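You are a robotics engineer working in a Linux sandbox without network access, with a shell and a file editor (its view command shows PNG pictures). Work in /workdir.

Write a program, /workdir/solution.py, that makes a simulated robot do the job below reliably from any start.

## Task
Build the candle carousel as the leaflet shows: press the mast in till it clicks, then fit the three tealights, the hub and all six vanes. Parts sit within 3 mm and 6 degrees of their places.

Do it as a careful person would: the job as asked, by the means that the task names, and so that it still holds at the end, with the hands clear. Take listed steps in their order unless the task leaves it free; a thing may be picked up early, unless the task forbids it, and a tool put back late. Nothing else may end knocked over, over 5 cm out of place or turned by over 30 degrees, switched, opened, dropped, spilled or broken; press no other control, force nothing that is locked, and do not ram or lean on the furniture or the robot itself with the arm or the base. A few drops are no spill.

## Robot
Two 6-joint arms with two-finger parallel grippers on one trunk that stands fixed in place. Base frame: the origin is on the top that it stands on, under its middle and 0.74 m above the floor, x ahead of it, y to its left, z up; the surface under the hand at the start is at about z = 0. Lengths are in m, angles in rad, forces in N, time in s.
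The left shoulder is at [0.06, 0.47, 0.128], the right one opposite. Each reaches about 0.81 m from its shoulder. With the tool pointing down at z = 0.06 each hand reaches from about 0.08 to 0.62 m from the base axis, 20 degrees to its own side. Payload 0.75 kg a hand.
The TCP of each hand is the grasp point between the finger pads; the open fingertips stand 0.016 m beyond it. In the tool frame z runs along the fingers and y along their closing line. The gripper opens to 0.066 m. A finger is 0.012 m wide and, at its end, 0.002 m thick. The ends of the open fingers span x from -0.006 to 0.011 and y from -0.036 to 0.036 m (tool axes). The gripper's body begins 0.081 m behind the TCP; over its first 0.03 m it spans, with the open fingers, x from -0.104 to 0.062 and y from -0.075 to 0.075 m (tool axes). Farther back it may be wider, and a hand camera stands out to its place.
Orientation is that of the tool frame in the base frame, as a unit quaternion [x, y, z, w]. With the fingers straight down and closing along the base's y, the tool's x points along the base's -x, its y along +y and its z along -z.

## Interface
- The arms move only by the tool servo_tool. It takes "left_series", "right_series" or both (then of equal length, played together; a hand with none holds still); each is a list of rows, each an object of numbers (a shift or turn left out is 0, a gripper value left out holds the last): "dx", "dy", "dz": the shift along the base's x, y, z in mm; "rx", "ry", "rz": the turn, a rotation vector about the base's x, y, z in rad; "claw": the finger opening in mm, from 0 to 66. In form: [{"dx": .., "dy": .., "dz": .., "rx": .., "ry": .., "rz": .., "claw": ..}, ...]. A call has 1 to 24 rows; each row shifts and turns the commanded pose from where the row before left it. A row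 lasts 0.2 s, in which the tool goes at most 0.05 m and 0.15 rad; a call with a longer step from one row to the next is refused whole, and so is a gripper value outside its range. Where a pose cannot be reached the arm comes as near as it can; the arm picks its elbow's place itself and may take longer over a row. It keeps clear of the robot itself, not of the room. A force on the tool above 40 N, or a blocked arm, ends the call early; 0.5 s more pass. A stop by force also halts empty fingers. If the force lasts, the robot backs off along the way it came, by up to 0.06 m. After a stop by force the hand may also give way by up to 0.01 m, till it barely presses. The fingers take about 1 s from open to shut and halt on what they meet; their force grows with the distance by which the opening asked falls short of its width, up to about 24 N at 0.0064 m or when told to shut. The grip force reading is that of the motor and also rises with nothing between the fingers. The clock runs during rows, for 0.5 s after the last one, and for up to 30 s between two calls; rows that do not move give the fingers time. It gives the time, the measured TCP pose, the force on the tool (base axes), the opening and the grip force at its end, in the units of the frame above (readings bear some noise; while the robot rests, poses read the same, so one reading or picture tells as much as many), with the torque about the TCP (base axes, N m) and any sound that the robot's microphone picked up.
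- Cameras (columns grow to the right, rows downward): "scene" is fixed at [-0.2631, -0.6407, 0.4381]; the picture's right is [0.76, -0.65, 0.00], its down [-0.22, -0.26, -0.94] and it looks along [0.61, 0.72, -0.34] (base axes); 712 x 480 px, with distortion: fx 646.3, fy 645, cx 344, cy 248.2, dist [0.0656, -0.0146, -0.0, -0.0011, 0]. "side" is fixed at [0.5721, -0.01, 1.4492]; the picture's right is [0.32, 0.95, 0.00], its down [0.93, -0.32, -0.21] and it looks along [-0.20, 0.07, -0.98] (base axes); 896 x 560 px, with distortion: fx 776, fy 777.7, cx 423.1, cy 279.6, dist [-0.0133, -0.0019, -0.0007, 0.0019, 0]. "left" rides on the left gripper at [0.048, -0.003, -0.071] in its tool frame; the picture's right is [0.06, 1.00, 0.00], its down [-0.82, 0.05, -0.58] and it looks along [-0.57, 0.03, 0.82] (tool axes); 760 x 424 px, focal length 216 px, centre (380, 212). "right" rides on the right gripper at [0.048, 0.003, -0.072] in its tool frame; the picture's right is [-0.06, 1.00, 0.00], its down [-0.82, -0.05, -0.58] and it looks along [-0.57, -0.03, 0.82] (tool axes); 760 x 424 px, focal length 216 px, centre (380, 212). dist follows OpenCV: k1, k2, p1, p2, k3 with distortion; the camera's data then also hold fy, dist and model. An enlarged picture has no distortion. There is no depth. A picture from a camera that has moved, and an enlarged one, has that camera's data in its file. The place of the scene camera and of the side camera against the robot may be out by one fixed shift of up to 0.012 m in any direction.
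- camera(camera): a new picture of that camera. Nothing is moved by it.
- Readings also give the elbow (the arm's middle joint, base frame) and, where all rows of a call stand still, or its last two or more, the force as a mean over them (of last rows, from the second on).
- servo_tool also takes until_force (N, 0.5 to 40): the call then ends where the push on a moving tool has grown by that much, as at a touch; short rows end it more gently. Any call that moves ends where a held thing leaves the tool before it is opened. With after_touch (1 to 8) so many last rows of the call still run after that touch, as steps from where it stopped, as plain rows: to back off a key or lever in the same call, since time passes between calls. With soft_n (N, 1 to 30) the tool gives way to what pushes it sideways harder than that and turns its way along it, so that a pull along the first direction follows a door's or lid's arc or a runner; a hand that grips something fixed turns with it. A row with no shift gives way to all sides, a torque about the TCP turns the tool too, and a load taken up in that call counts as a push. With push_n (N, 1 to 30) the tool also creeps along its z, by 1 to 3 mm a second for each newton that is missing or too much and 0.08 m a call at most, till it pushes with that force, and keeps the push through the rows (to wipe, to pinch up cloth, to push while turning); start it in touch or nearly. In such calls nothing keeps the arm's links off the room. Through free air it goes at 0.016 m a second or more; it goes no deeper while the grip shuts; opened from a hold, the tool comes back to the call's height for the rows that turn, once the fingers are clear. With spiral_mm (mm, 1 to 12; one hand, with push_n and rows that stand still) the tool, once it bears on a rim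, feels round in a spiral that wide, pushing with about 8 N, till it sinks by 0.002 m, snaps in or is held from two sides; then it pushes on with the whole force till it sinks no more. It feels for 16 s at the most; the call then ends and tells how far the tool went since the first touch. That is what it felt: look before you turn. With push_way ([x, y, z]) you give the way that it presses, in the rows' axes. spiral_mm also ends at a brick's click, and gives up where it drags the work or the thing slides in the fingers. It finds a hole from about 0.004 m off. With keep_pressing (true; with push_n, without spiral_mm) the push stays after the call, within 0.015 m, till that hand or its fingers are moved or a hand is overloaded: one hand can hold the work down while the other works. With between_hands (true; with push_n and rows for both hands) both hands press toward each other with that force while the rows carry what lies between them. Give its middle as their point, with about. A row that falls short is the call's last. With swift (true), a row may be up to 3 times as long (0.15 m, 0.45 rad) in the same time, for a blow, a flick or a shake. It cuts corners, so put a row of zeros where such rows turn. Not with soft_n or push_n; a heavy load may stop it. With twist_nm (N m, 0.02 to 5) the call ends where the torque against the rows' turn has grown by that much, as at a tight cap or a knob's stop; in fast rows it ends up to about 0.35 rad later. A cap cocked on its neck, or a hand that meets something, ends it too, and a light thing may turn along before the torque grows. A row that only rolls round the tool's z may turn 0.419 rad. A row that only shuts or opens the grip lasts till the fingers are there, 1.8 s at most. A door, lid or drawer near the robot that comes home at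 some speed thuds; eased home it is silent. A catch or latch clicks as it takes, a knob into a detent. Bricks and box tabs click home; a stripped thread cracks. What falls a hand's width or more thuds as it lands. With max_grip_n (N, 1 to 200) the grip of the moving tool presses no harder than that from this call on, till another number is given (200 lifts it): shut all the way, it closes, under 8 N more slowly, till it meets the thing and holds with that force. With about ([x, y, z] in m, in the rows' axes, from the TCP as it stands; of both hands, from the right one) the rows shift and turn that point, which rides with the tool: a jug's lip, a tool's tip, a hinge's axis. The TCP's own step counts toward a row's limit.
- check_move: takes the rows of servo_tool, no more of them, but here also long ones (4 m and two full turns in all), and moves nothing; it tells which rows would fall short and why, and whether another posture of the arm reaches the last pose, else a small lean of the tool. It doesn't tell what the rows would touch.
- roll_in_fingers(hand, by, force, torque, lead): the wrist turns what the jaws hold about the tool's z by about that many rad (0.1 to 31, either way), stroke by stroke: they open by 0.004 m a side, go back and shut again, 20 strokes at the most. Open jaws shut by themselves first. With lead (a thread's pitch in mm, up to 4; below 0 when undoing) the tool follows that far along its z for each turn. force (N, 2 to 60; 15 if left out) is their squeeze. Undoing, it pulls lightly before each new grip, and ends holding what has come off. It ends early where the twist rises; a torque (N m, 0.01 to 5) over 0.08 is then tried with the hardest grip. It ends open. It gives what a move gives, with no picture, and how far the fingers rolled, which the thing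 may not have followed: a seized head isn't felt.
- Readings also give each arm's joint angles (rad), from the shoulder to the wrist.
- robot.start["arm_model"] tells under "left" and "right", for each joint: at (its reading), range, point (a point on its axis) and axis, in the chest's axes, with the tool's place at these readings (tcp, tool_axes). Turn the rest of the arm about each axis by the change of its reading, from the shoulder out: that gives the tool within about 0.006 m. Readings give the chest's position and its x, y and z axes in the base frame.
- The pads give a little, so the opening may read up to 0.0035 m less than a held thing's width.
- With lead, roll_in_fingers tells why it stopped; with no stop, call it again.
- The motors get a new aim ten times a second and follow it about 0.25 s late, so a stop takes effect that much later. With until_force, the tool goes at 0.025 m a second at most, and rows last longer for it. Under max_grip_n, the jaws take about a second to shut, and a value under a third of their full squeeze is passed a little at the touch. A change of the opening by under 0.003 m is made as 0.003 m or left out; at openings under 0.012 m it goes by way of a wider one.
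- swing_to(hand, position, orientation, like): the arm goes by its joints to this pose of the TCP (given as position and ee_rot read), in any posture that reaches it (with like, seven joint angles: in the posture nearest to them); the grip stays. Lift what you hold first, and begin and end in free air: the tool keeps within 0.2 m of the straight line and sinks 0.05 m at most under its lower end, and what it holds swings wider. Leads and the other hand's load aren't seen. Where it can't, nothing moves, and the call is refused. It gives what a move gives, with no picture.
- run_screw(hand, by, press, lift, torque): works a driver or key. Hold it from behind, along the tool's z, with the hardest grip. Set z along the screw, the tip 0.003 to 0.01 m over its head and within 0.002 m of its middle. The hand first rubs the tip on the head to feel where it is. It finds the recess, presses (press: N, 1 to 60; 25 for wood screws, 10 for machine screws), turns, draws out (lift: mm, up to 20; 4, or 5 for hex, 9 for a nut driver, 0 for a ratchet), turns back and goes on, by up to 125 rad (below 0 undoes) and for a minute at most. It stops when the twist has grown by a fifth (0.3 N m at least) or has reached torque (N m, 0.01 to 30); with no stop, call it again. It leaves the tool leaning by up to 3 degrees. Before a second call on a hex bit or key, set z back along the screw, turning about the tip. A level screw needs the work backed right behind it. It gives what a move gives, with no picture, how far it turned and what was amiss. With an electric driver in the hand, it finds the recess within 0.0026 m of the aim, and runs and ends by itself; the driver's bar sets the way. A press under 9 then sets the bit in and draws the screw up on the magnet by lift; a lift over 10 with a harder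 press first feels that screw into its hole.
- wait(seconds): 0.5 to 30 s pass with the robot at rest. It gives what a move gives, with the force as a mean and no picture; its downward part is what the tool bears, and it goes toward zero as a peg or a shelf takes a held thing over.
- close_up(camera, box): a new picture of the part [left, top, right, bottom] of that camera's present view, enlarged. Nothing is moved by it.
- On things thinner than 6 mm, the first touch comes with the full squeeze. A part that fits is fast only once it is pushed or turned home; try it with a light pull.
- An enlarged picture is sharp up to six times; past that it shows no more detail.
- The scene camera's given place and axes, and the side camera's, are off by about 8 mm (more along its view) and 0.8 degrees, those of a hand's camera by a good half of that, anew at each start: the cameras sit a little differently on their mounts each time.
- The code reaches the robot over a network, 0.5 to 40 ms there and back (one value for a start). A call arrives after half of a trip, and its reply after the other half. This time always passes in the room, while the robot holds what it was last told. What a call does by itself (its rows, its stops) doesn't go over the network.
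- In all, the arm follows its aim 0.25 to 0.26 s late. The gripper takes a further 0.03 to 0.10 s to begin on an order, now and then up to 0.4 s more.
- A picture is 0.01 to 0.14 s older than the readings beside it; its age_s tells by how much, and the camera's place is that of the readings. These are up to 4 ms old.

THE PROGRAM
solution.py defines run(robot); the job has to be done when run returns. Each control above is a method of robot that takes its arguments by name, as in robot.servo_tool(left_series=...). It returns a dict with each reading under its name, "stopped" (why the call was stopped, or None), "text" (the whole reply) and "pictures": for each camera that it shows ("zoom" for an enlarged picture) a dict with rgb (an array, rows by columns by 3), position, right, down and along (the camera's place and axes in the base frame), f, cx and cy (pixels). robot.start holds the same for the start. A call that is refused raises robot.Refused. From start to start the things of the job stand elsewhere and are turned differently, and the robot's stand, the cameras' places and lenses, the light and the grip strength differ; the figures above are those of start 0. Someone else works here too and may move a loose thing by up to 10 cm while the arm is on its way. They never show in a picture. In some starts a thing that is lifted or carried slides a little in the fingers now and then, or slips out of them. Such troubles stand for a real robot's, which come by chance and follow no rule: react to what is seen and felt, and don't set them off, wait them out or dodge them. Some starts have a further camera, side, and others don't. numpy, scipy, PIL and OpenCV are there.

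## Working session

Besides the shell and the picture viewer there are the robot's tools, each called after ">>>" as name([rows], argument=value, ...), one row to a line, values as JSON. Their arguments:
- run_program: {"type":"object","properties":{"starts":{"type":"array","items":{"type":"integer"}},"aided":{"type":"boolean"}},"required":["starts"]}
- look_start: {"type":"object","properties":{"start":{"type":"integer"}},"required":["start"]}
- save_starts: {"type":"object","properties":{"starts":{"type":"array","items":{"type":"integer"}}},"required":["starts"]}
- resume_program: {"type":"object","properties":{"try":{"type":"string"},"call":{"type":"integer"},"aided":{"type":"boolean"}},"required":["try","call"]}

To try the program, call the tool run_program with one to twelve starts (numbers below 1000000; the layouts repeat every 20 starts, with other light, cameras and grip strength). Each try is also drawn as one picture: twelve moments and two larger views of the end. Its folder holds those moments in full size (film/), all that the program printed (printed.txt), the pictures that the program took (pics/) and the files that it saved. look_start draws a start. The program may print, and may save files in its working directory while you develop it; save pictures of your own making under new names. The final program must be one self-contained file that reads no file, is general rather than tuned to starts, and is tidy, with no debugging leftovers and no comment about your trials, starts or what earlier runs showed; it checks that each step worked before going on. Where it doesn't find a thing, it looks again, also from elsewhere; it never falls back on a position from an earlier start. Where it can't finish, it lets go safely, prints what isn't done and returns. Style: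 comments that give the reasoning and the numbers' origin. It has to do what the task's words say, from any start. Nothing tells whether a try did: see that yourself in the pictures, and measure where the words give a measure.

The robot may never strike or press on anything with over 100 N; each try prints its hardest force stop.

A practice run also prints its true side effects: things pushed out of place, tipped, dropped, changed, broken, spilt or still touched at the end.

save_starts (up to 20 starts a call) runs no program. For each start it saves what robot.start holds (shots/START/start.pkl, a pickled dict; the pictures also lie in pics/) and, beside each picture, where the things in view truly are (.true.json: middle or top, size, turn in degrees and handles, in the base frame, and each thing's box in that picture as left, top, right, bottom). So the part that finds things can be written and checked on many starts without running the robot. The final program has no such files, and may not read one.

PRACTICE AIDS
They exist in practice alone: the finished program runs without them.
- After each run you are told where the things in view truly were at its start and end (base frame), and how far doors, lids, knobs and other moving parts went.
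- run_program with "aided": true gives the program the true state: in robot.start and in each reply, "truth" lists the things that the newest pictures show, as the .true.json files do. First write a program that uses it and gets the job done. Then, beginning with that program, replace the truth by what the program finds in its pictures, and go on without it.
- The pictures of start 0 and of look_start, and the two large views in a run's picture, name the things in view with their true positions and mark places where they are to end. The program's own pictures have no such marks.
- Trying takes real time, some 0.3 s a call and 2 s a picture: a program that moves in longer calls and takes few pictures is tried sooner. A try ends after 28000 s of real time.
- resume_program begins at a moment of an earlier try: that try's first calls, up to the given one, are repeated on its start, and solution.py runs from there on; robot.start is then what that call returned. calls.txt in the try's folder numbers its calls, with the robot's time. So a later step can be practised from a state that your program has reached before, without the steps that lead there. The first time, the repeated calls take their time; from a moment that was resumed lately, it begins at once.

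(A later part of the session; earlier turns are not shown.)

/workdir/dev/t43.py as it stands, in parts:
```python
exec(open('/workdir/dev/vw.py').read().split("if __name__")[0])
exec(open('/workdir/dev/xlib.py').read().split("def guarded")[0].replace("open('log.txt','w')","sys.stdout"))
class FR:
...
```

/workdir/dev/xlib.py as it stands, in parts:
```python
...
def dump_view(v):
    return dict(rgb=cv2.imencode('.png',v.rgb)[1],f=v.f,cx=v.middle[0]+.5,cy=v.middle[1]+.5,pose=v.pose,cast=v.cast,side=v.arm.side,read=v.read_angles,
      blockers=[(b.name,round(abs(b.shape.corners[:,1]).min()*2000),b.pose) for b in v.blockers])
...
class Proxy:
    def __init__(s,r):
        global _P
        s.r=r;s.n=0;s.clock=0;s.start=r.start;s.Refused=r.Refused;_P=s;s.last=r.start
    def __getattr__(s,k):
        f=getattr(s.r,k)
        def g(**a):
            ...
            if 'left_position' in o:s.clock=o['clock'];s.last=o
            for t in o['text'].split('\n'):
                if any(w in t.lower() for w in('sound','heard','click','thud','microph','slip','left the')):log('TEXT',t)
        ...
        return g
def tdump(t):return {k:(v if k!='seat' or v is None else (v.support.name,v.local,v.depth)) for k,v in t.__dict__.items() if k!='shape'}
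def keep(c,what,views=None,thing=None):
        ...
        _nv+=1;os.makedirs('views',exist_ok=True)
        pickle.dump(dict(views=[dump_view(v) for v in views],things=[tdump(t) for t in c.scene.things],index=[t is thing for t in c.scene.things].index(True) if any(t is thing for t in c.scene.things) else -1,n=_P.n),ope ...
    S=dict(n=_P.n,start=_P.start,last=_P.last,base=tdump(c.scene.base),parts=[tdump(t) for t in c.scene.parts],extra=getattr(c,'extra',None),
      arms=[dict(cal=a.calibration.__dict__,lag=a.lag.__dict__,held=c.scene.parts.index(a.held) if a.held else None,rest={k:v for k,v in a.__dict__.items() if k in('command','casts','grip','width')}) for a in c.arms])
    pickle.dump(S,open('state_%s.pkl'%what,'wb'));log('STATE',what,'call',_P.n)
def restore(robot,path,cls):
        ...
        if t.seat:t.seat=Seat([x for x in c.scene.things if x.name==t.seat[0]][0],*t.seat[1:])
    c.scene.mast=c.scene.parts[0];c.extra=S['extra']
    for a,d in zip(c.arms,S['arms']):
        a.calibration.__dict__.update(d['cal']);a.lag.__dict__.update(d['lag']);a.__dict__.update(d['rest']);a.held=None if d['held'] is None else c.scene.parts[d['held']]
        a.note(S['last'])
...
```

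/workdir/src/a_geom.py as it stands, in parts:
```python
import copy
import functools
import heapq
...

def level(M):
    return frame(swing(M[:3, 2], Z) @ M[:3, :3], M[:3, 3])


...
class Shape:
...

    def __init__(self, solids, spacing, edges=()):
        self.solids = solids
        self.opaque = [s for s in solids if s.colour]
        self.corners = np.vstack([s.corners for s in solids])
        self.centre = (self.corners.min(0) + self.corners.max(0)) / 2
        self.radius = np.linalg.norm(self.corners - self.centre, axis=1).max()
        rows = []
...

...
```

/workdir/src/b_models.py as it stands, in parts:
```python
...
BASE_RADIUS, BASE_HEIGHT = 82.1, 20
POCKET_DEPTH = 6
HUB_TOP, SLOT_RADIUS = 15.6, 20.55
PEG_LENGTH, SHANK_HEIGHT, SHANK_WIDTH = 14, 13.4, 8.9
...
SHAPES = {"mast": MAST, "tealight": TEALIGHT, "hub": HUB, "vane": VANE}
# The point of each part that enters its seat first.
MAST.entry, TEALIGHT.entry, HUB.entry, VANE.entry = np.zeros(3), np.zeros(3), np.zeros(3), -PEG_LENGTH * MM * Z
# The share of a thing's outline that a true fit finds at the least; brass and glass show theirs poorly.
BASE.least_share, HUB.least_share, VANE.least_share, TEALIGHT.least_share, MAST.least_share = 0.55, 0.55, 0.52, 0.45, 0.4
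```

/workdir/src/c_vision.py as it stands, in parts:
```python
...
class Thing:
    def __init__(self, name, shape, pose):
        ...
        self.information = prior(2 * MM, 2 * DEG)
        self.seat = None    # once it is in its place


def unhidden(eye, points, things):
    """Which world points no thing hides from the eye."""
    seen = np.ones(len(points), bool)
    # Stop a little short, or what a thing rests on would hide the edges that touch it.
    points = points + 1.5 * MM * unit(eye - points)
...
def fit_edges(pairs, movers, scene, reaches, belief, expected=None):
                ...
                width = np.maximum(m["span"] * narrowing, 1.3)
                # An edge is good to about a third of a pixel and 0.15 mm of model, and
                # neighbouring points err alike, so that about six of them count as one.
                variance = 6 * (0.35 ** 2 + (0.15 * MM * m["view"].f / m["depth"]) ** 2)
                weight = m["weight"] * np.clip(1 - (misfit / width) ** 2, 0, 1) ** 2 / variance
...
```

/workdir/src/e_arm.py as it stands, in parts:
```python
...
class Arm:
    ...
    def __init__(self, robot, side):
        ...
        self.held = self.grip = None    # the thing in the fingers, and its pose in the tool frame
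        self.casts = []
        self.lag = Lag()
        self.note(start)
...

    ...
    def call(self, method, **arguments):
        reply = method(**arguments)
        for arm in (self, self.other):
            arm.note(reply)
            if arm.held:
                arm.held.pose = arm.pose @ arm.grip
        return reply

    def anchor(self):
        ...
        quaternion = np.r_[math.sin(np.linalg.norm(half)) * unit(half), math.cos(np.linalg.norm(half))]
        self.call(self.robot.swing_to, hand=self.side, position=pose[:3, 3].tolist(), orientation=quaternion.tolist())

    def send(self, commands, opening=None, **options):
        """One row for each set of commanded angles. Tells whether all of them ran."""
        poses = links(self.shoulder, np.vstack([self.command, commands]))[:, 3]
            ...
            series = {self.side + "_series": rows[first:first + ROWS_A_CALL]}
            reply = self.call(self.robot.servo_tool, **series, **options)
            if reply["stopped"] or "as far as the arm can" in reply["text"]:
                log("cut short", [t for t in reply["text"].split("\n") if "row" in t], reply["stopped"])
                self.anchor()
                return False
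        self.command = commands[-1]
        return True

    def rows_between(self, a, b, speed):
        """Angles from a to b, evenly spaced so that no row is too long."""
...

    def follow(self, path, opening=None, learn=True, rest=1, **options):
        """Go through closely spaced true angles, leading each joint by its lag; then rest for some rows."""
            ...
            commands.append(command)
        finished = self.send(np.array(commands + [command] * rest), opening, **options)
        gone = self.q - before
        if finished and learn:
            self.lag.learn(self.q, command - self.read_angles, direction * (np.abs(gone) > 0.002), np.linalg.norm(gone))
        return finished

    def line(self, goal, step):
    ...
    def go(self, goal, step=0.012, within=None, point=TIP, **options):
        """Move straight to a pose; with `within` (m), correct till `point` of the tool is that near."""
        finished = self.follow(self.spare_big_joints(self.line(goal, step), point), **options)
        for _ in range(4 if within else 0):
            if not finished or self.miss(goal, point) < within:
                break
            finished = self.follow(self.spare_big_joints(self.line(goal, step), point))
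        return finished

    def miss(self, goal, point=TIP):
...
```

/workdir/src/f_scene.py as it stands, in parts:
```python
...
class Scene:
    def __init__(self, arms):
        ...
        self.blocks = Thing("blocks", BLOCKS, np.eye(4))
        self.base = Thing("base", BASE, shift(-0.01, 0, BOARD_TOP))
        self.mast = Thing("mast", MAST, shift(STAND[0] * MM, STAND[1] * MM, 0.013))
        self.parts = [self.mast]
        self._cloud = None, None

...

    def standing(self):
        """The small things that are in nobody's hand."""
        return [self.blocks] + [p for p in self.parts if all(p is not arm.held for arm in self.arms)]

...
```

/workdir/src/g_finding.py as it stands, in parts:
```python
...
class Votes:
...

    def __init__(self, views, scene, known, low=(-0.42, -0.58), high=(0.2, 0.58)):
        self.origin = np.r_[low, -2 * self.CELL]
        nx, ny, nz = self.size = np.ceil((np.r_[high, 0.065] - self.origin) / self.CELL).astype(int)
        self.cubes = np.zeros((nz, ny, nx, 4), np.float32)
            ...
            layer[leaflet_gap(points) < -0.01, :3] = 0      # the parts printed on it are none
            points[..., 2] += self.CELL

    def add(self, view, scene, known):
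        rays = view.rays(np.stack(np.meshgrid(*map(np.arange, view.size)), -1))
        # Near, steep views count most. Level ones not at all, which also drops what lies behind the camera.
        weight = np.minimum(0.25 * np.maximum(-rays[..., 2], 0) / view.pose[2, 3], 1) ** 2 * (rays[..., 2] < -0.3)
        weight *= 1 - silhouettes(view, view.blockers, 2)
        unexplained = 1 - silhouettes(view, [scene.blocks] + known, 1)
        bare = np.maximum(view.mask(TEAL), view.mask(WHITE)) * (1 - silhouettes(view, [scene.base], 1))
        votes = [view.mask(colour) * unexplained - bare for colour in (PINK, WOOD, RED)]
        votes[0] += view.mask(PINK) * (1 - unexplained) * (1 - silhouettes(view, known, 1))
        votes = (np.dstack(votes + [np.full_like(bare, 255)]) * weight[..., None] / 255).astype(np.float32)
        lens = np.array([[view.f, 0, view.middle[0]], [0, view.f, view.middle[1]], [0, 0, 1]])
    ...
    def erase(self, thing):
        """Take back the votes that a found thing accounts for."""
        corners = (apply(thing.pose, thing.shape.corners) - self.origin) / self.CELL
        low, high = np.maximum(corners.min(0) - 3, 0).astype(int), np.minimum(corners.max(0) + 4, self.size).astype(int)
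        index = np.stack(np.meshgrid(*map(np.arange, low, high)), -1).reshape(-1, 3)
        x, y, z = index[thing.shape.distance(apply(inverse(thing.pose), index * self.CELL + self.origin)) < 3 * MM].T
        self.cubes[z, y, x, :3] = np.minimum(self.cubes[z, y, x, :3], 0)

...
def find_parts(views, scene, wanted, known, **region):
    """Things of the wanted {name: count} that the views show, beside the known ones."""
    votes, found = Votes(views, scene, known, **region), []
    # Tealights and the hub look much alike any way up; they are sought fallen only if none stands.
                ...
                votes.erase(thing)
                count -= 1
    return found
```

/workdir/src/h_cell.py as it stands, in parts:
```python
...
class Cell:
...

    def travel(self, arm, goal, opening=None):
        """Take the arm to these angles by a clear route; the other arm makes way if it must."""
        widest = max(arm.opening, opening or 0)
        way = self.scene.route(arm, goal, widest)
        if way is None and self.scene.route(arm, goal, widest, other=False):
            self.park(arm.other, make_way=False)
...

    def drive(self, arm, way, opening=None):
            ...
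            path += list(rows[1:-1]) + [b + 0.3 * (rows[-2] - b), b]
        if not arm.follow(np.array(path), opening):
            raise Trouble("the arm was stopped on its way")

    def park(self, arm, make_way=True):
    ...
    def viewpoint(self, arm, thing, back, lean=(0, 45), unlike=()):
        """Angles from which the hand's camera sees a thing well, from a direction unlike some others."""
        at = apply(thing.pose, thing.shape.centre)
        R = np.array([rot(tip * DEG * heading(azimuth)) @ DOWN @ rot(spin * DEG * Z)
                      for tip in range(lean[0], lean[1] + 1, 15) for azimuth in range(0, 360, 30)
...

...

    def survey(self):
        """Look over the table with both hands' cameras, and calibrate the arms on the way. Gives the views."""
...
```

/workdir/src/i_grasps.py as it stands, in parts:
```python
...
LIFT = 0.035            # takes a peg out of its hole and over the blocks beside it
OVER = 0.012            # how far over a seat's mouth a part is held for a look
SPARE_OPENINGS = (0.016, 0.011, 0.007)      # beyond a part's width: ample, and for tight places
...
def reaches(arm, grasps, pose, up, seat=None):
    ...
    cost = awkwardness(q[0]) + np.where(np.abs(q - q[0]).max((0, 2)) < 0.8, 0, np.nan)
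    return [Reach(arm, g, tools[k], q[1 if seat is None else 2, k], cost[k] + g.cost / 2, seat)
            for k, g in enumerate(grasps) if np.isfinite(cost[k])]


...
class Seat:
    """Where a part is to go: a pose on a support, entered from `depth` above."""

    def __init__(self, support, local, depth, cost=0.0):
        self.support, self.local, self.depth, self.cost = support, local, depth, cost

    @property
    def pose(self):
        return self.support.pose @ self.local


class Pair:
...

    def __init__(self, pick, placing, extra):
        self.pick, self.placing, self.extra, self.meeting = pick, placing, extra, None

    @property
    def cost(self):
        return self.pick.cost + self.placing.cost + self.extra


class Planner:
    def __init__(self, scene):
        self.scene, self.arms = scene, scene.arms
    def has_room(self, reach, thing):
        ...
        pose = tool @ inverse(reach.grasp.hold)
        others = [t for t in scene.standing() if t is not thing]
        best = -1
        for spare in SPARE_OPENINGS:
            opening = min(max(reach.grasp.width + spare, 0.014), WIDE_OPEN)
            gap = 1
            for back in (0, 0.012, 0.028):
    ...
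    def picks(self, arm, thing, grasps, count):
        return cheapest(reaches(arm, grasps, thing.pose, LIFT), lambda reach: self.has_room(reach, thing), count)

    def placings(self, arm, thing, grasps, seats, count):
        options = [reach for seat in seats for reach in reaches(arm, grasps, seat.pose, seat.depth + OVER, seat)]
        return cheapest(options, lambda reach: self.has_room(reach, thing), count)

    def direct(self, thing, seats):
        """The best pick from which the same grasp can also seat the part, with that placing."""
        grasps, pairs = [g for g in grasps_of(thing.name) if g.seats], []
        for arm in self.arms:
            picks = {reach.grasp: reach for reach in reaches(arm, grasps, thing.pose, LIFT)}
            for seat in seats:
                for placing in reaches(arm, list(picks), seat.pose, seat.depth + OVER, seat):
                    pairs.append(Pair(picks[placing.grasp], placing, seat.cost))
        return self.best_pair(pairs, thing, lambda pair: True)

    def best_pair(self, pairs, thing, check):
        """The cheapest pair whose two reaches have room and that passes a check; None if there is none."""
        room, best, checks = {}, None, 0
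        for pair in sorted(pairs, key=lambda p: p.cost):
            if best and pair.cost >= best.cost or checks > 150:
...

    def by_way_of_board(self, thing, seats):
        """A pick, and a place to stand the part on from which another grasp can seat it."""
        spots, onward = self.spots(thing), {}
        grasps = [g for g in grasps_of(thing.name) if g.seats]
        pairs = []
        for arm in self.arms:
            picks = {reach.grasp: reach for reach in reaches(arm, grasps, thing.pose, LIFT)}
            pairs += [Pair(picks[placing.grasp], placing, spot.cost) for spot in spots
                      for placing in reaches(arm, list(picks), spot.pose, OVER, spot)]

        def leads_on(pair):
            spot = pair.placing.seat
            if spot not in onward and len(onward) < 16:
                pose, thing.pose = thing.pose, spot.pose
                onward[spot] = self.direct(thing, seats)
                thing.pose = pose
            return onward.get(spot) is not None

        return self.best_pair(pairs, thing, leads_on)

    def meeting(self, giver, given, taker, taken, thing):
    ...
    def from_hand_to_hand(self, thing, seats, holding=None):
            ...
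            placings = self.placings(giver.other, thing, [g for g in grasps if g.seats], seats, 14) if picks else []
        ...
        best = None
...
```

View /workdir/v/a.png

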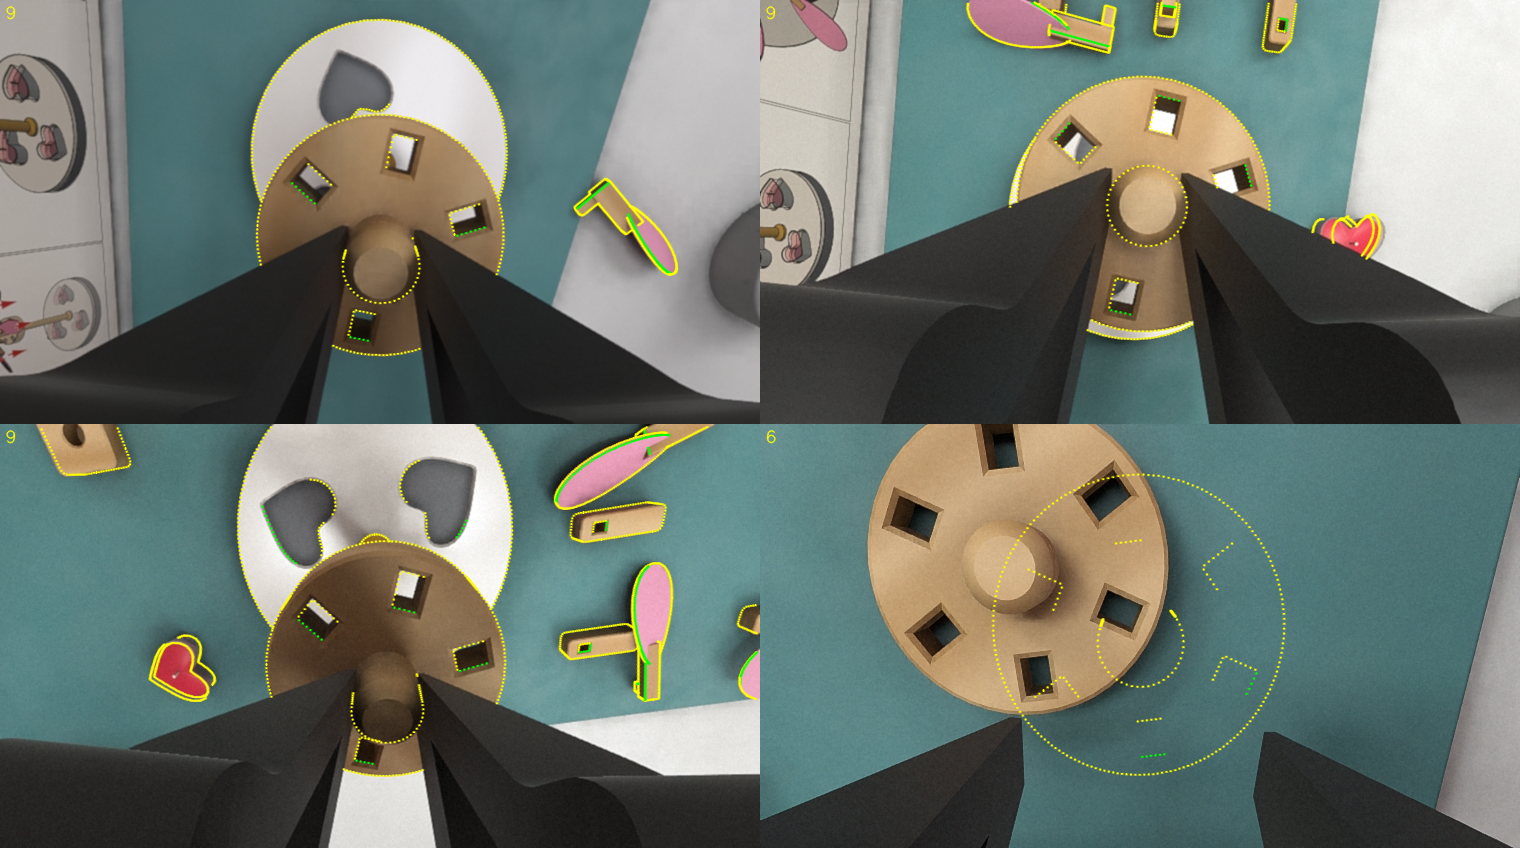

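```bash
cd /workdir; cat shots/0/pics/000_side.true.json | head -40; grep -n "swing_to" runs/020_start36/calls.txt | head -3; sed -n 60,63p runs/020_start36/calls.txt | cut -c1-400; cat dev/dv2.py | head -40
```

```text
{"time_s": 0.0, "things": [{"name": "red heart tealight", "centre": [0.29, 0.49, 0.017], "size": [0.043, 0.036, 0.024], "yaw": 129.0, "tilt": 25, "foot_top_z": [-0.005, 0.04], "box": [612, 206, 634, 228]}, {"name": "red heart tealight", "centre": [0.232, 0.226, 0.021], "size": [0.043, 0.036, 0.024], "yaw": 48.0, "tilt": 0, "foot_top_z": [0.009, 0.033], "box": [475, 222, 497, 244]}, {"name": "red heart tealight", "centre": [0.199, 0.149, 0.017], "size": [0.043, 0.036, 0.024], "yaw": -110.0, "tilt": 19, "foot_top_z": [-0.002, 0.036], "box": [428, 222, 452, 243]}, {"name": "fan hub", "centre": [0.359, 0.306, 0.026], "size": [0.056, 0.056, 0.034], "yaw": -102.0, "tilt": 0, "foot_top_z": [0.009, 0.043], "box": [532, 270, 541, 297]}, {"name": "petal vane", "centre": [0.206, -0.236, 0.01], "size": [0.091, 0.03, 0.035], "yaw": 68.0, "tilt": 80, "foot_top_z": [-0.013, 0.033], "box": [226, 294, 268, 309]}, {"name": "petal vane", "centre": [0.348, -0.06, 0.029], "size": [0.091, 0.03, 0.035], "yaw": 125.0, "tilt": 0, "foot_top_z": [0.012, 0.047], "box": [350, 318, 378, 353]}, {"name": "petal vane", "centre": [0.451, -0.108, 0.019], "size": [0.091, 0.03, 0.035], "yaw": -10.0, "tilt": 80, "foot_top_z": [-0.004, 0.042], "box": [348, 382, 366, 426]}, {"name": "petal vane", "centre": [0.21, -0.087, 0.015], "size": [0.091, 0.03, 0.035], "yaw": 51.0, "tilt": 80, "foot_top_z": [-0.013, 0.043], "box": [302, 265, 348, 282]}, {"name": "petal vane", "centre": [0.341, -0.219, 0.02], "size": [0.091, 0.03, 0.035], "yaw": 69.0, "tilt": 84, "foot_top_z": [-0.003, 0.043], "box": [253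, 356, 303, 374]}, {"name": "petal vane", "centre": [0.521, -0.233, 0.015], "size": [0.091, 0.03, 0.035], "yaw": 122.0, "tilt": 61, "foot_top_z": [-0.007, 0.036], "box": [279, 439, 315, 487]}, {"name": "brass mast", "centre": [0.443, 0.23, 0.088], "size": [0.022, 0.022, 0.15], "yaw": -90.0, "tilt": 0, "foot_top_z": [0.013, 0.163], "box": [520, 325, 539, 344]}, {"name": "carousel base", "centre": [0.363, 0.08, 0.019], "size": [0.164, 0.164, 0.02], "yaw": -90.0, "tilt": 0, "foot_top_z": [0.009, 0.029], "box": [391, 280, 479, 368]}, {"name": "teal work board", "centre": [0.373, 0.08, 0.014], "size": [0.8, 0.32, 0.027], "yaw": -90.0, "tilt": 0, "foot_top_z": [0.0, 0.027], "box": [209, 187, 666, 485]}, {"name": "candle carousel leaflet", "centre": [0.64, 0.08, 0.133], "size": [0.42, 0.193, 0.265], "yaw": -90.0, "tilt": 0, "foot_top_z": [0.0, 0.265], "box": [359, 379, 644, 560]}]}1:1 0.8 s swing_to
5:5 4.1 s swing_to
61:61 105.1 s swing_to
60 104.3 s servo_tool
61 105.1 s swing_to
62 106.2 s servo_tool
63 107.4 s servo_tool
"""load all src modules (or up to a letter) into the caller's namespace"""
import sys,glob,pickle,time,json
sys.path.insert(0,'/workdir/dev')
from dv import *
for f in sorted(glob.glob('/workdir/src/*.py')):exec(compile(open(f).read(),f,'exec'),globals())
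G=globals()
def save(ims,cols=2,w=760,labels=None,name='a'): sheet(ims,f'/workdir/v/{name}.png',cols,w,labels)
def log(*a): print(*a)
def keep(*a,**k): pass
```

```bash
cd /workdir; python3 - <<'E'
def sub(f,*pairs):
    s=open(f).read()
    for a,b in zip(pairs[::2],pairs[1::2]):
        assert s.count(a)==1,(f,a,s.count(a))
        s=s.replace(a,b)
    open(f,'w').write(s)
sub('src/a_geom.py','''def level(M):''','''def wrapped(angle):
    return (angle + math.pi) % (2 * math.pi) - math.pi


def level(M):''',
'''    def __init__(self, solids, spacing, edges=()):
        self.solids = solids
''','''    def __init__(self, solids, spacing, edges=()):
        self.solids = solids
        self.entry = np.zeros(3)    # the point that enters the thing's seat first
        self.least_share = 0.55     # of its outline, a true fit finds this much at the least
        self.fuzz = 0.15 * MM       # how well the modelled edges agree with the real ones
''')
sub('src/b_models.py','''# The point of each part that enters its seat first.
MAST.entry, TEALIGHT.entry, HUB.entry, VANE.entry = np.zeros(3), np.zeros(3), np.zeros(3), -PEG_LENGTH * MM * Z
# The share of a thing's outline that a true fit finds at the least; brass and glass show theirs poorly.
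BASE.least_share, HUB.least_share, VANE.least_share, TEALIGHT.least_share, MAST.least_share = 0.55, 0.55, 0.52, 0.45, 0.4''',
'''VANE.entry, VANE.least_share = -PEG_LENGTH * MM * Z, 0.52
# Brass and glass show their outlines poorly.
MAST.least_share, MAST.fuzz = 0.4, 0.3 * MM
TEALIGHT.least_share, TEALIGHT.fuzz = 0.45, 0.45 * MM''',
'''POCKET_DEPTH = 6
''','''BASE_POSE = shift(-0.01, 0, BOARD_TOP)
POCKET_DEPTH, SOCKET_DEPTH = 6, 14
MAST_LENGTH, NEEDLE_LENGTH = 150, 18     # the needle's length within the hub
''')
sub('src/c_vision.py','''                # An edge is good to about a third of a pixel and 0.15 mm of model, and
                # neighbouring points err alike, so that about six of them count as one.
                variance = 6 * (0.35 ** 2 + (0.15 * MM * m["view"].f / m["depth"]) ** 2)''',
'''                # An edge is found to about a third of a pixel, and neighbouring
                # points err alike, so that about six of them count as one.
                variance = 6 * (0.35 ** 2 + (m["thing"].shape.fuzz * m["view"].f / m["depth"]) ** 2)''',
'''        self.seat = None    # once it is in its place
''','''        self.seat = None        # once it is in its place
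        self.shunned = set()    # grasps that have failed on it where it lies

    @property
    def middle(self):
        return apply(self.pose, self.shape.centre)
''')
sub('src/e_arm.py','''        reply = method(**arguments)
''','''        try:
            reply = method(**arguments)
        except self.robot.Refused as refusal:
            raise Trouble("the robot refused a move: %s" % refusal) from None
        self.snapped |= "heard: snap" in reply["text"]
''','''        self.casts = []
''','''        self.grasp = None
        self.snapped = False            # whether a catch has been heard
        self.casts = []
''','''        self.call(self.robot.swing_to, hand=self.side, position=pose[:3, 3].tolist(), orientation=quaternion.tolist())
''','''        self.call(self.robot.swing_to, hand=self.side, position=pose[:3, 3].tolist(), orientation=quaternion.tolist(),
                  like=list(self.reply[self.side + "_joint angles"]))
''','''"""One row for each set of commanded angles. Tells whether all of them ran."""''','''"""One row for each set of commanded angles."""''',
'''                log("cut short", [t for t in reply["text"].split("\\n") if "row" in t], reply["stopped"])
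                self.anchor()
                return False
        self.command = commands[-1]
        return True
''','''                log("cut short", reply["text"][:600], reply["stopped"])
                self.anchor()
                raise Trouble("a move was cut short: %s" % (reply["stopped"] or "out of reach"))
        self.command = commands[-1]
''','''    def follow(self, path, opening=None, learn=True, rest=1, **options):''','''    def follow(self, path, opening=None, rest=1):''',
'''        finished = self.send(np.array(commands + [command] * rest), opening, **options)
        gone = self.q - before
        if finished and learn:
            self.lag.learn(self.q, command - self.read_angles, direction * (np.abs(gone) > 0.002), np.linalg.norm(gone))
        return finished
''','''        self.send(np.array(commands + [command] * rest), opening)
        gone = self.q - before
        self.lag.learn(self.q, command - self.read_angles, direction * (np.abs(gone) > 0.002), np.linalg.norm(gone))
''','''    def send(self, commands, opening=None, **options):''','''    def send(self, commands, opening=None):''',
'''self.call(self.robot.servo_tool, **series, **options)''','''self.call(self.robot.servo_tool, **series)''',
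'''        finished = self.follow(self.spare_big_joints(self.line(goal, step), point), **options)
        for _ in range(4 if within else 0):
            if not finished or self.miss(goal, point) < within:
                break
            finished = self.follow(self.spare_big_joints(self.line(goal, step), point))
        return finished
''','''        self.follow(self.spare_big_joints(self.line(goal, step), point), **options)
        for _ in range(4 if within else 0):
            if self.miss(goal, point) < within:
                break
            self.follow(self.spare_big_joints(self.line(goal, step), point))
''')
sub('src/f_scene.py','''        self.base = Thing("base", BASE, shift(-0.01, 0, BOARD_TOP))
        self.mast = Thing("mast", MAST, shift(STAND[0] * MM, STAND[1] * MM, 0.013))
        self.parts = [self.mast]
''','''        self.base = Thing("base", BASE, BASE_POSE)
        self.parts = [Thing("mast", MAST, shift(STAND[0] * MM, STAND[1] * MM, 0.013))]      # first sought in its stand
''','''    def standing(self):
''','''    def seated(self, name):
        return [p for p in self.parts if p.name == name and p.seat]

    def loose(self, name=None):
        return [p for p in self.standing()[1:] if name in (None, p.name) and not p.seat]

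    def rotor(self):
        """The hub on its needle, and the vanes that turn with it."""
        return self.seated("hub") + self.seated("vane")

    def reseat(self):
        """Put what is assembled back on its true place, which the last look may have seen a millimetre off."""
        self.base.pose = BASE_POSE
        for part in self.seated("mast") + self.seated("tealight") + self.rotor():
            part.pose = part.seat.pose

    def spin_rotor(self, angle):
        seat = self.seated("hub")[0].seat
        seat.local = seat.local @ turn(Z, angle)
        self.reseat()

    def standing(self):
''')
sub('src/h_cell.py','''        """Take the arm to these angles by a clear route; the other arm makes way if it must."""
        widest = max(arm.opening, opening or 0)
''','''        """Take the arm to these angles by a clear route; the other arm makes way unless they are to meet."""
        widest = max(arm.opening, opening or 0)
        # Leave room for the short moves that follow.
        if not meeting and ball_gap(*arm_balls(arm, goal, widest), *arm_balls(arm.other, arm.other.q)) < 0.06:
            self.park(arm.other, make_way=False)
''','''    def travel(self, arm, goal, opening=None):''','''    def travel(self, arm, goal, opening=None, meeting=False):''',
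'''        if way is None and self.scene.route(arm, goal, widest, other=False):''','''        if way is None and not meeting and self.scene.route(arm, goal, widest, other=False):''',
'''        if not arm.follow(np.array(path), opening):
            raise Trouble("the arm was stopped on its way")
''','''        arm.follow(np.array(path), opening)
''','''        at = apply(thing.pose, thing.shape.centre)
        R =''','''        at = thing.middle
        R =''',
'''        for arm in self.arms:
            for posture in SURVEY[1:]:
                goal = self.posture(arm, *posture)
                if not np.isnan(goal).any() and self.scene.arm_gap(arm, goal[None], other=False)[0] > ROUTE_MARGIN:
                    self.travel(arm, goal)
                    views.append(self.look(arm))
                    self.calibrate_with(views[-1])
            self.sight_fingers(arm, [view for view in views if view.arm is arm][:4])
        return views''','''        for arm in self.arms:
            views += self.sweep(arm, SURVEY[1:])
            self.sight_fingers(arm, [view for view in views if view.arm is arm][:4])
        return views''','''    def survey(self):''','''    def sweep(self, arm, postures):
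        """Views from those of some postures that are free; each one also improves the calibration."""
        views = []
        for posture in postures:
            goal = self.posture(arm, *posture)
            if not np.isnan(goal).any() and self.scene.arm_gap(arm, goal[None], other=False)[0] > ROUTE_MARGIN:
                with contextlib.suppress(Trouble):
                    self.travel(arm, goal)
                    views.append(self.look(arm))
                    self.calibrate_with(views[-1])
        return views

    def survey(self):''')
sub('src/a_geom.py','import copy\n','import contextlib\nimport copy\n')
sub('src/g_finding.py','''    def __init__(self, views, scene, known, low=(-0.42, -0.58), high=(0.2, 0.58)):
        self.origin = np.r_[low, -2 * self.CELL]
        nx, ny, nz = self.size = np.ceil((np.r_[high, 0.065] - self.origin) / self.CELL).astype(int)''',
'''    def __init__(self, views, scene, known, low=(-0.42, -0.58), high=(0.2, 0.58, 0.065)):
        self.origin = np.r_[low, -2 * self.CELL]
        nx, ny, nz = self.size = np.ceil((high - self.origin) / self.CELL).astype(int)''',
'''            points[..., 2] += self.CELL
''','''            points[..., 2] += self.CELL
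        for thing in known:
            (x, y, z), distance = self.around(thing, 5)
            self.cubes[z, y, x, 3] = np.minimum(self.cubes[z, y, x, 3], distance)

    def around(self, thing, margin):
        """The indices of the cubes in a box round a thing, and their distances from it."""
        corners = (apply(thing.pose, thing.shape.corners) - self.origin) / self.CELL
        low, high = np.maximum(corners.min(0) - margin, 0), np.minimum(corners.max(0) + margin + 1, self.size)
        index = np.stack(np.meshgrid(*map(np.arange, low.astype(int), high.astype(int))), -1).reshape(-1, 3)
        return index.T, thing.shape.distance(apply(inverse(thing.pose), index * self.CELL + self.origin))
''','''        corners = (apply(thing.pose, thing.shape.corners) - self.origin) / self.CELL
        low, high = np.maximum(corners.min(0) - 3, 0).astype(int), np.minimum(corners.max(0) + 4, self.size).astype(int)
        index = np.stack(np.meshgrid(*map(np.arange, low, high)), -1).reshape(-1, 3)
        x, y, z = index[thing.shape.distance(apply(inverse(thing.pose), index * self.CELL + self.origin)) < 3 * MM].T
''','''        index, distance = self.around(thing, 3)
        x, y, z = index[:, distance < 3 * MM]
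''','''    """Things of the wanted {name: count} that the views show, beside the known ones."""
    votes, found = Votes(views, scene, known, **region), []''','''    """Things of the wanted {name: count} that the views show beside the known ones, and places worth a closer look."""
    votes, found = Votes(views, scene, known, **region), []''',
'''                count -= 1
    return found''','''                count -= 1
    colours = {LOOKS[name][0] for name, count in wanted.items() if count > sum(thing.name == name for thing in found)}
    return found, [peak for colour in colours for peak in votes.peaks(colour, 2)]''')
sub('src/i_grasps.py','OVER = 0.012 ','OVER = 0.016 ',
'''    """Where a part is to go: a pose on a support, entered from `depth` above."""

    def __init__(self, support, local, depth, cost=0.0):
        self.support, self.local, self.depth, self.cost = support, local, depth, cost

    @property
    def pose(self):
        return self.support.pose @ self.local
''','''    """Where a part is to go: a pose on a support, entered from `depth` above; the hub may first have to `spin`."""

    def __init__(self, support, local, depth, cost=0.0, spin=0.0):
        self.support, self.local, self.depth, self.cost, self.spin = support, local, depth, cost, spin

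    @property
    def pose(self):
        return self.support.pose @ turn(Z, self.spin) @ self.local
''','''        others = [t for t in scene.standing() if t is not thing]
        best = -1
''','''        others = [t for t in scene.standing() if t is not thing]
        if reach.seat and reach.seat.spin:
            others = [Thing(t.name, t.shape, about_mast(reach.seat.spin) @ t.pose) if t in scene.rotor() else t for t in others]
        best = -1
''','''class Planner:
''','''def about_mast(angle):
    return BASE_POSE @ turn(Z, angle) @ inverse(BASE_POSE)


class Planner:
''','''        return cheapest(reaches(arm, grasps, thing.pose, LIFT), lambda reach: self.has_room(reach, thing), count)
''','''        return cheapest(self.ways_to_take(arm, thing, grasps), lambda reach: self.has_room(reach, thing), count)

    def ways_to_take(self, arm, thing, grasps):
        options = reaches(arm, grasps, thing.pose, LIFT)
        for reach in options:
            reach.cost += 2 * ((arm, reach.grasp) in thing.shunned)
        return options
''','''        options = [reach for seat in seats for reach in reaches(arm, grasps, seat.pose, seat.depth + OVER, seat)]
''','''        options = [reach for seat in seats for reach in reaches(arm, grasps, seat.pose, seat.depth + OVER, seat)]
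''','''    return [Reach(arm, g, tools[k], q[1 if seat is None else 2, k], cost[k] + g.cost / 2, seat)
''','''    cost += seat.cost if seat else 0
    return [Reach(arm, g, tools[k], q[1 if seat is None else 2, k], cost[k] + g.cost / 2, seat)
''','''    def __init__(self, pick, placing, extra):
        self.pick, self.placing, self.extra, self.meeting = pick, placing, extra, None

    @property
    def cost(self):
        return self.pick.cost + self.placing.cost + self.extra
''','''    def __init__(self, pick, placing):
        self.pick, self.placing, self.meeting = pick, placing, None

    @property
    def cost(self):
        return self.pick.cost + self.placing.cost + (self.meeting[0].cost if self.meeting else 0)
''','''    def direct(self, thing, seats):
        """The best pick from which the same grasp can also seat the part, with that placing."""
        grasps, pairs = [g for g in grasps_of(thing.name) if g.seats], []
        for arm in self.arms:
            picks = {reach.grasp: reach for reach in reaches(arm, grasps, thing.pose, LIFT)}
            for seat in seats:
                for placing in reaches(arm, list(picks), seat.pose, seat.depth + OVER, seat):
                    pairs.append(Pair(picks[placing.grasp], placing, seat.cost))
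        return self.best_pair(pairs, thing, lambda pair: True)

    def best_pair(self, pairs, thing, check):
        """The cheapest pair whose two reaches have room and that passes a check; None if there is none."""
        room, best, checks = {}, None, 0
''','''    def direct(self, thing, seats, holding=None, check=lambda pair: True):
        """The best pick (or the grasp that a hand is `holding`) and placing in one grasp; None if there is none."""
        grasps, pairs = [g for g in grasps_of(thing.name) if g.seats], []
        for arm in [holding.arm] if holding else self.arms:
            picks = {reach.grasp: reach for reach in ([holding] if holding else self.ways_to_take(arm, thing, grasps))}
            pairs += [Pair(picks[placing.grasp], placing) for seat in seats
                      for placing in reaches(arm, list(picks), seat.pose, seat.depth + OVER, seat)]
        room, best, checks = {holding: True}, None, 0
''','''    def by_way_of_board(self, thing, seats):
        """A pick, and a place to stand the part on from which another grasp can seat it."""
        spots, onward = self.spots(thing), {}
        grasps = [g for g in grasps_of(thing.name) if g.seats]
        pairs = []
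        for arm in self.arms:
            picks = {reach.grasp: reach for reach in reaches(arm, grasps, thing.pose, LIFT)}
            pairs += [Pair(picks[placing.grasp], placing, spot.cost) for spot in spots
                      for placing in reaches(arm, list(picks), spot.pose, OVER, spot)]

        def leads_on(pair):
            spot = pair.placing.seat
            if spot not in onward and len(onward) < 16:
                pose, thing.pose = thing.pose, spot.pose
                onward[spot] = self.direct(thing, seats)
                thing.pose = pose
            return onward.get(spot) is not None

        return self.best_pair(pairs, thing, leads_on)
''','''    def by_way_of_board(self, thing, seats, holding=None):
        """A pick, and a place to stand the part on from which another grasp can seat it."""
        onward = {}

        def leads_on(pair):
            spot = pair.placing.seat
            if spot not in onward and len(onward) < 16:
                pose, thing.pose = thing.pose, spot.pose
                onward[spot] = self.direct(thing, seats)
                thing.pose = pose
            return onward.get(spot) is not None

        return self.direct(thing, self.spots(thing), holding, leads_on)
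''','''Pair(pick, placing, placing.seat.cost) for pick''','''Pair(pick, placing) for pick''',
'''            if pair.meeting:
                pair.extra += pair.meeting[0].cost
                best = pair if not best or pair.cost < best.cost else best
        return best''','''            if pair.meeting and (not best or pair.cost < best.cost):
                best = pair
        return best

    def plan(self, thing, seats, holding=None):
        """How to get a part nearer to its seat: in one grasp if possible, else in two."""
        pair = self.direct(thing, seats, holding) if not holding or holding.grasp.seats else None
        if not pair and thing.shape in (TEALIGHT, HUB) and (not holding or holding.grasp.seats):
            pair = self.by_way_of_board(thing, seats, holding)
        return pair or self.from_hand_to_hand(thing, seats, holding)

    def drag(self, arm, tool, angle):
        """Angles that carry a tool round the mast, as far toward `angle` as the arm can go and draw back from."""
        spins = np.linspace(0, angle, 2 + int(abs(angle) / 0.1))
        tools = np.array([about_mast(spin) @ tool for spin in spins])
        q = arm.angles(np.array([tools, tools @ shift(z=-HOVER)]), 1)
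        steady = np.abs(np.diff(q, axis=1, prepend=q[:, :1])).max((0, 2)) < 0.3
        count = np.cumprod(steady).sum()
        if count:
            centres, radii = arm_balls(arm, q[:, :count])
            count = np.cumprod((self.scene.room_gap(centres) - radii).min((0, 2)) > 0.01).sum()
        return q[0, 1:count], spins[max(count - 1, 0)]

    def crank(self, arms, angle):
        """The best reach round a seated vane's shank for turning the hub by about `angle`: (reach, vane), or None."""
        options = []
        for arm, vane in itertools.product(arms, self.scene.seated("vane")):
            for reach in reaches(arm, [g for g in grasps_of("vane") if g.seats], vane.pose, 0):
                done = abs(self.drag(arm, reach.tool, angle)[1])
                reach.cost, reach.vane = reach.cost + 3 * (abs(angle) - done), vane
                options += [reach] * (done > min(abs(angle) / 2, 0.3))
        best = cheapest(options, lambda reach: self.has_room(reach, reach.vane), 1)
        return best[0] if best else None''')
s=open('src/i_grasps.py').read()
a=s.index("    def placings(");b=s.index("    def direct(")
print(s[a:b])
E
cat > src/j_hands.py <<'E'
# --------------------------------------------------------------------------
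# Picking up, handing over and putting in place, each checked by eye
# --------------------------------------------------------------------------

POSTURE_DOUBT = prior(np.array([1, 1, 0.7]) * MM, 0.5 * DEG)    # how far two postures of the calibrated arms disagree


class Lost(Trouble):
    """A part is not where it was believed to be."""

    def __init__(self, thing):
        super().__init__("the %s is not where it was" % thing.name)
        self.thing = thing


def loosened(information, by):
    """A belief after some more doubt has come in."""
    return np.linalg.inv(np.linalg.inv(information + prior(0.005, 0.15)) + np.linalg.inv(by))


def turned_belief(information, R):
    both = np.kron(np.eye(2), R)
    return both @ information @ both.T


def rotor_spin(view, rotor, held):
    """How far the rotor is turned from where it is believed to be, by where the petals' pink shows."""
    points, _, colours = VANE.skin(6, True)
    spins = np.arange(0, 360, 2) * DEG
    petals = np.array([apply(rotor[0].pose @ turn(Z, spin) @ SLOTS[0], points[colours == PINK]) for spin in spins])
    pixels, depth = view.project(petals)
    seen = view.inside(pixels, depth)
    seen[seen] = view.unhidden(petals[seen], held)
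    x, y = np.moveaxis(np.clip(pixels, 0, view.size - 1).astype(int), -1, 0)
    pink = ((view.mask(PINK)[y, x] / 255 - 0.4) * seen).mean(1)
    # Pink counts for a turn where a slot has a vane, and against it where it has none.
    filled = [round(yaw(vane.seat.local) / (60 * DEG)) % 6 for vane in rotor[1:]]
    score = sum(np.roll(pink, -30 * k) * (1 if k in filled else -0.5) for k in range(6))
    log("rotor", wrapped(spins[np.argmax(score)]) / DEG, score.max(), score[0])
    # A turn that explains the picture hardly better is no reason to give up the belief.
    return wrapped(spins[np.argmax(score + 0.15 * (np.abs(wrapped(spins)) < 20 * DEG))])


class Hands(Cell):
    def __init__(self, robot):
        super().__init__(robot)
        self.planner = Planner(self.scene)

    def close_look(self, arm, thing):
        return self.look(arm, thing.middle, thing.shape.radius + 0.008)

    def refit(self, thing, views, belief, riders=()):
        """Fit a thing near where it is believed to be, then farther off; tells whether it is there."""
        movers, things = [thing, *riders], self.scene.things
        expected = [mover.pose for mover in movers]
        best = Fit(), expected, belief
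        for reaches, belief in (((3, 2, 1.5, 1), belief), ((10, 7, 4, 2.5, 1.5, 1), loosened(belief, prior(0.006, 0.15)))):
            for mover, pose in zip(movers, expected):
                mover.pose = pose
            fit = fit_edges([(view, thing) for view in views], movers, things, reaches, belief)
            if fit.share > best[0].share + 0.1 * (best[0].share > thing.shape.least_share):
                best = fit, [mover.pose for mover in movers], belief
            if fit.share > 0.8:
                break
        fit, poses, belief = best
        found = fit.share > thing.shape.least_share and fit.count >= 25
        log("refit", thing.name, "share %.2f" % fit.share, fit.count, difference(expected[0], poses[0]) / [MM, MM, MM, DEG, DEG, DEG])
        for mover, pose in zip(movers, poses if found else expected):
            mover.pose = pose
        if found:
            thing.information = fit.information + belief
        keep(self, "view", views, thing)
        return found

    def sight(self, arm, thing):
        return self.refit(thing, [self.close_look(arm, thing)], loosened(thing.information, POSTURE_DOUBT))

    def sight_held(self, arm, view=None):
        """Measure how the part lies in the fingers: they fix it across their faces, but it may slide between them."""
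        thing = arm.held
        belief = turned_belief(prior(np.array([1, 0.5, 1]) * MM, np.array([2, 4, 2]) * DEG), arm.pose[:3, :3])
        if not self.refit(thing, [view or self.close_look(arm, thing)], belief):
            raise Lost(thing)
        arm.grip = inverse(arm.pose) @ thing.pose

    def sight_rotor(self, arm, view=None):
        """Measure the hub on its needle, which spins at a touch. Gives how far it has turned."""
        scene = self.scene
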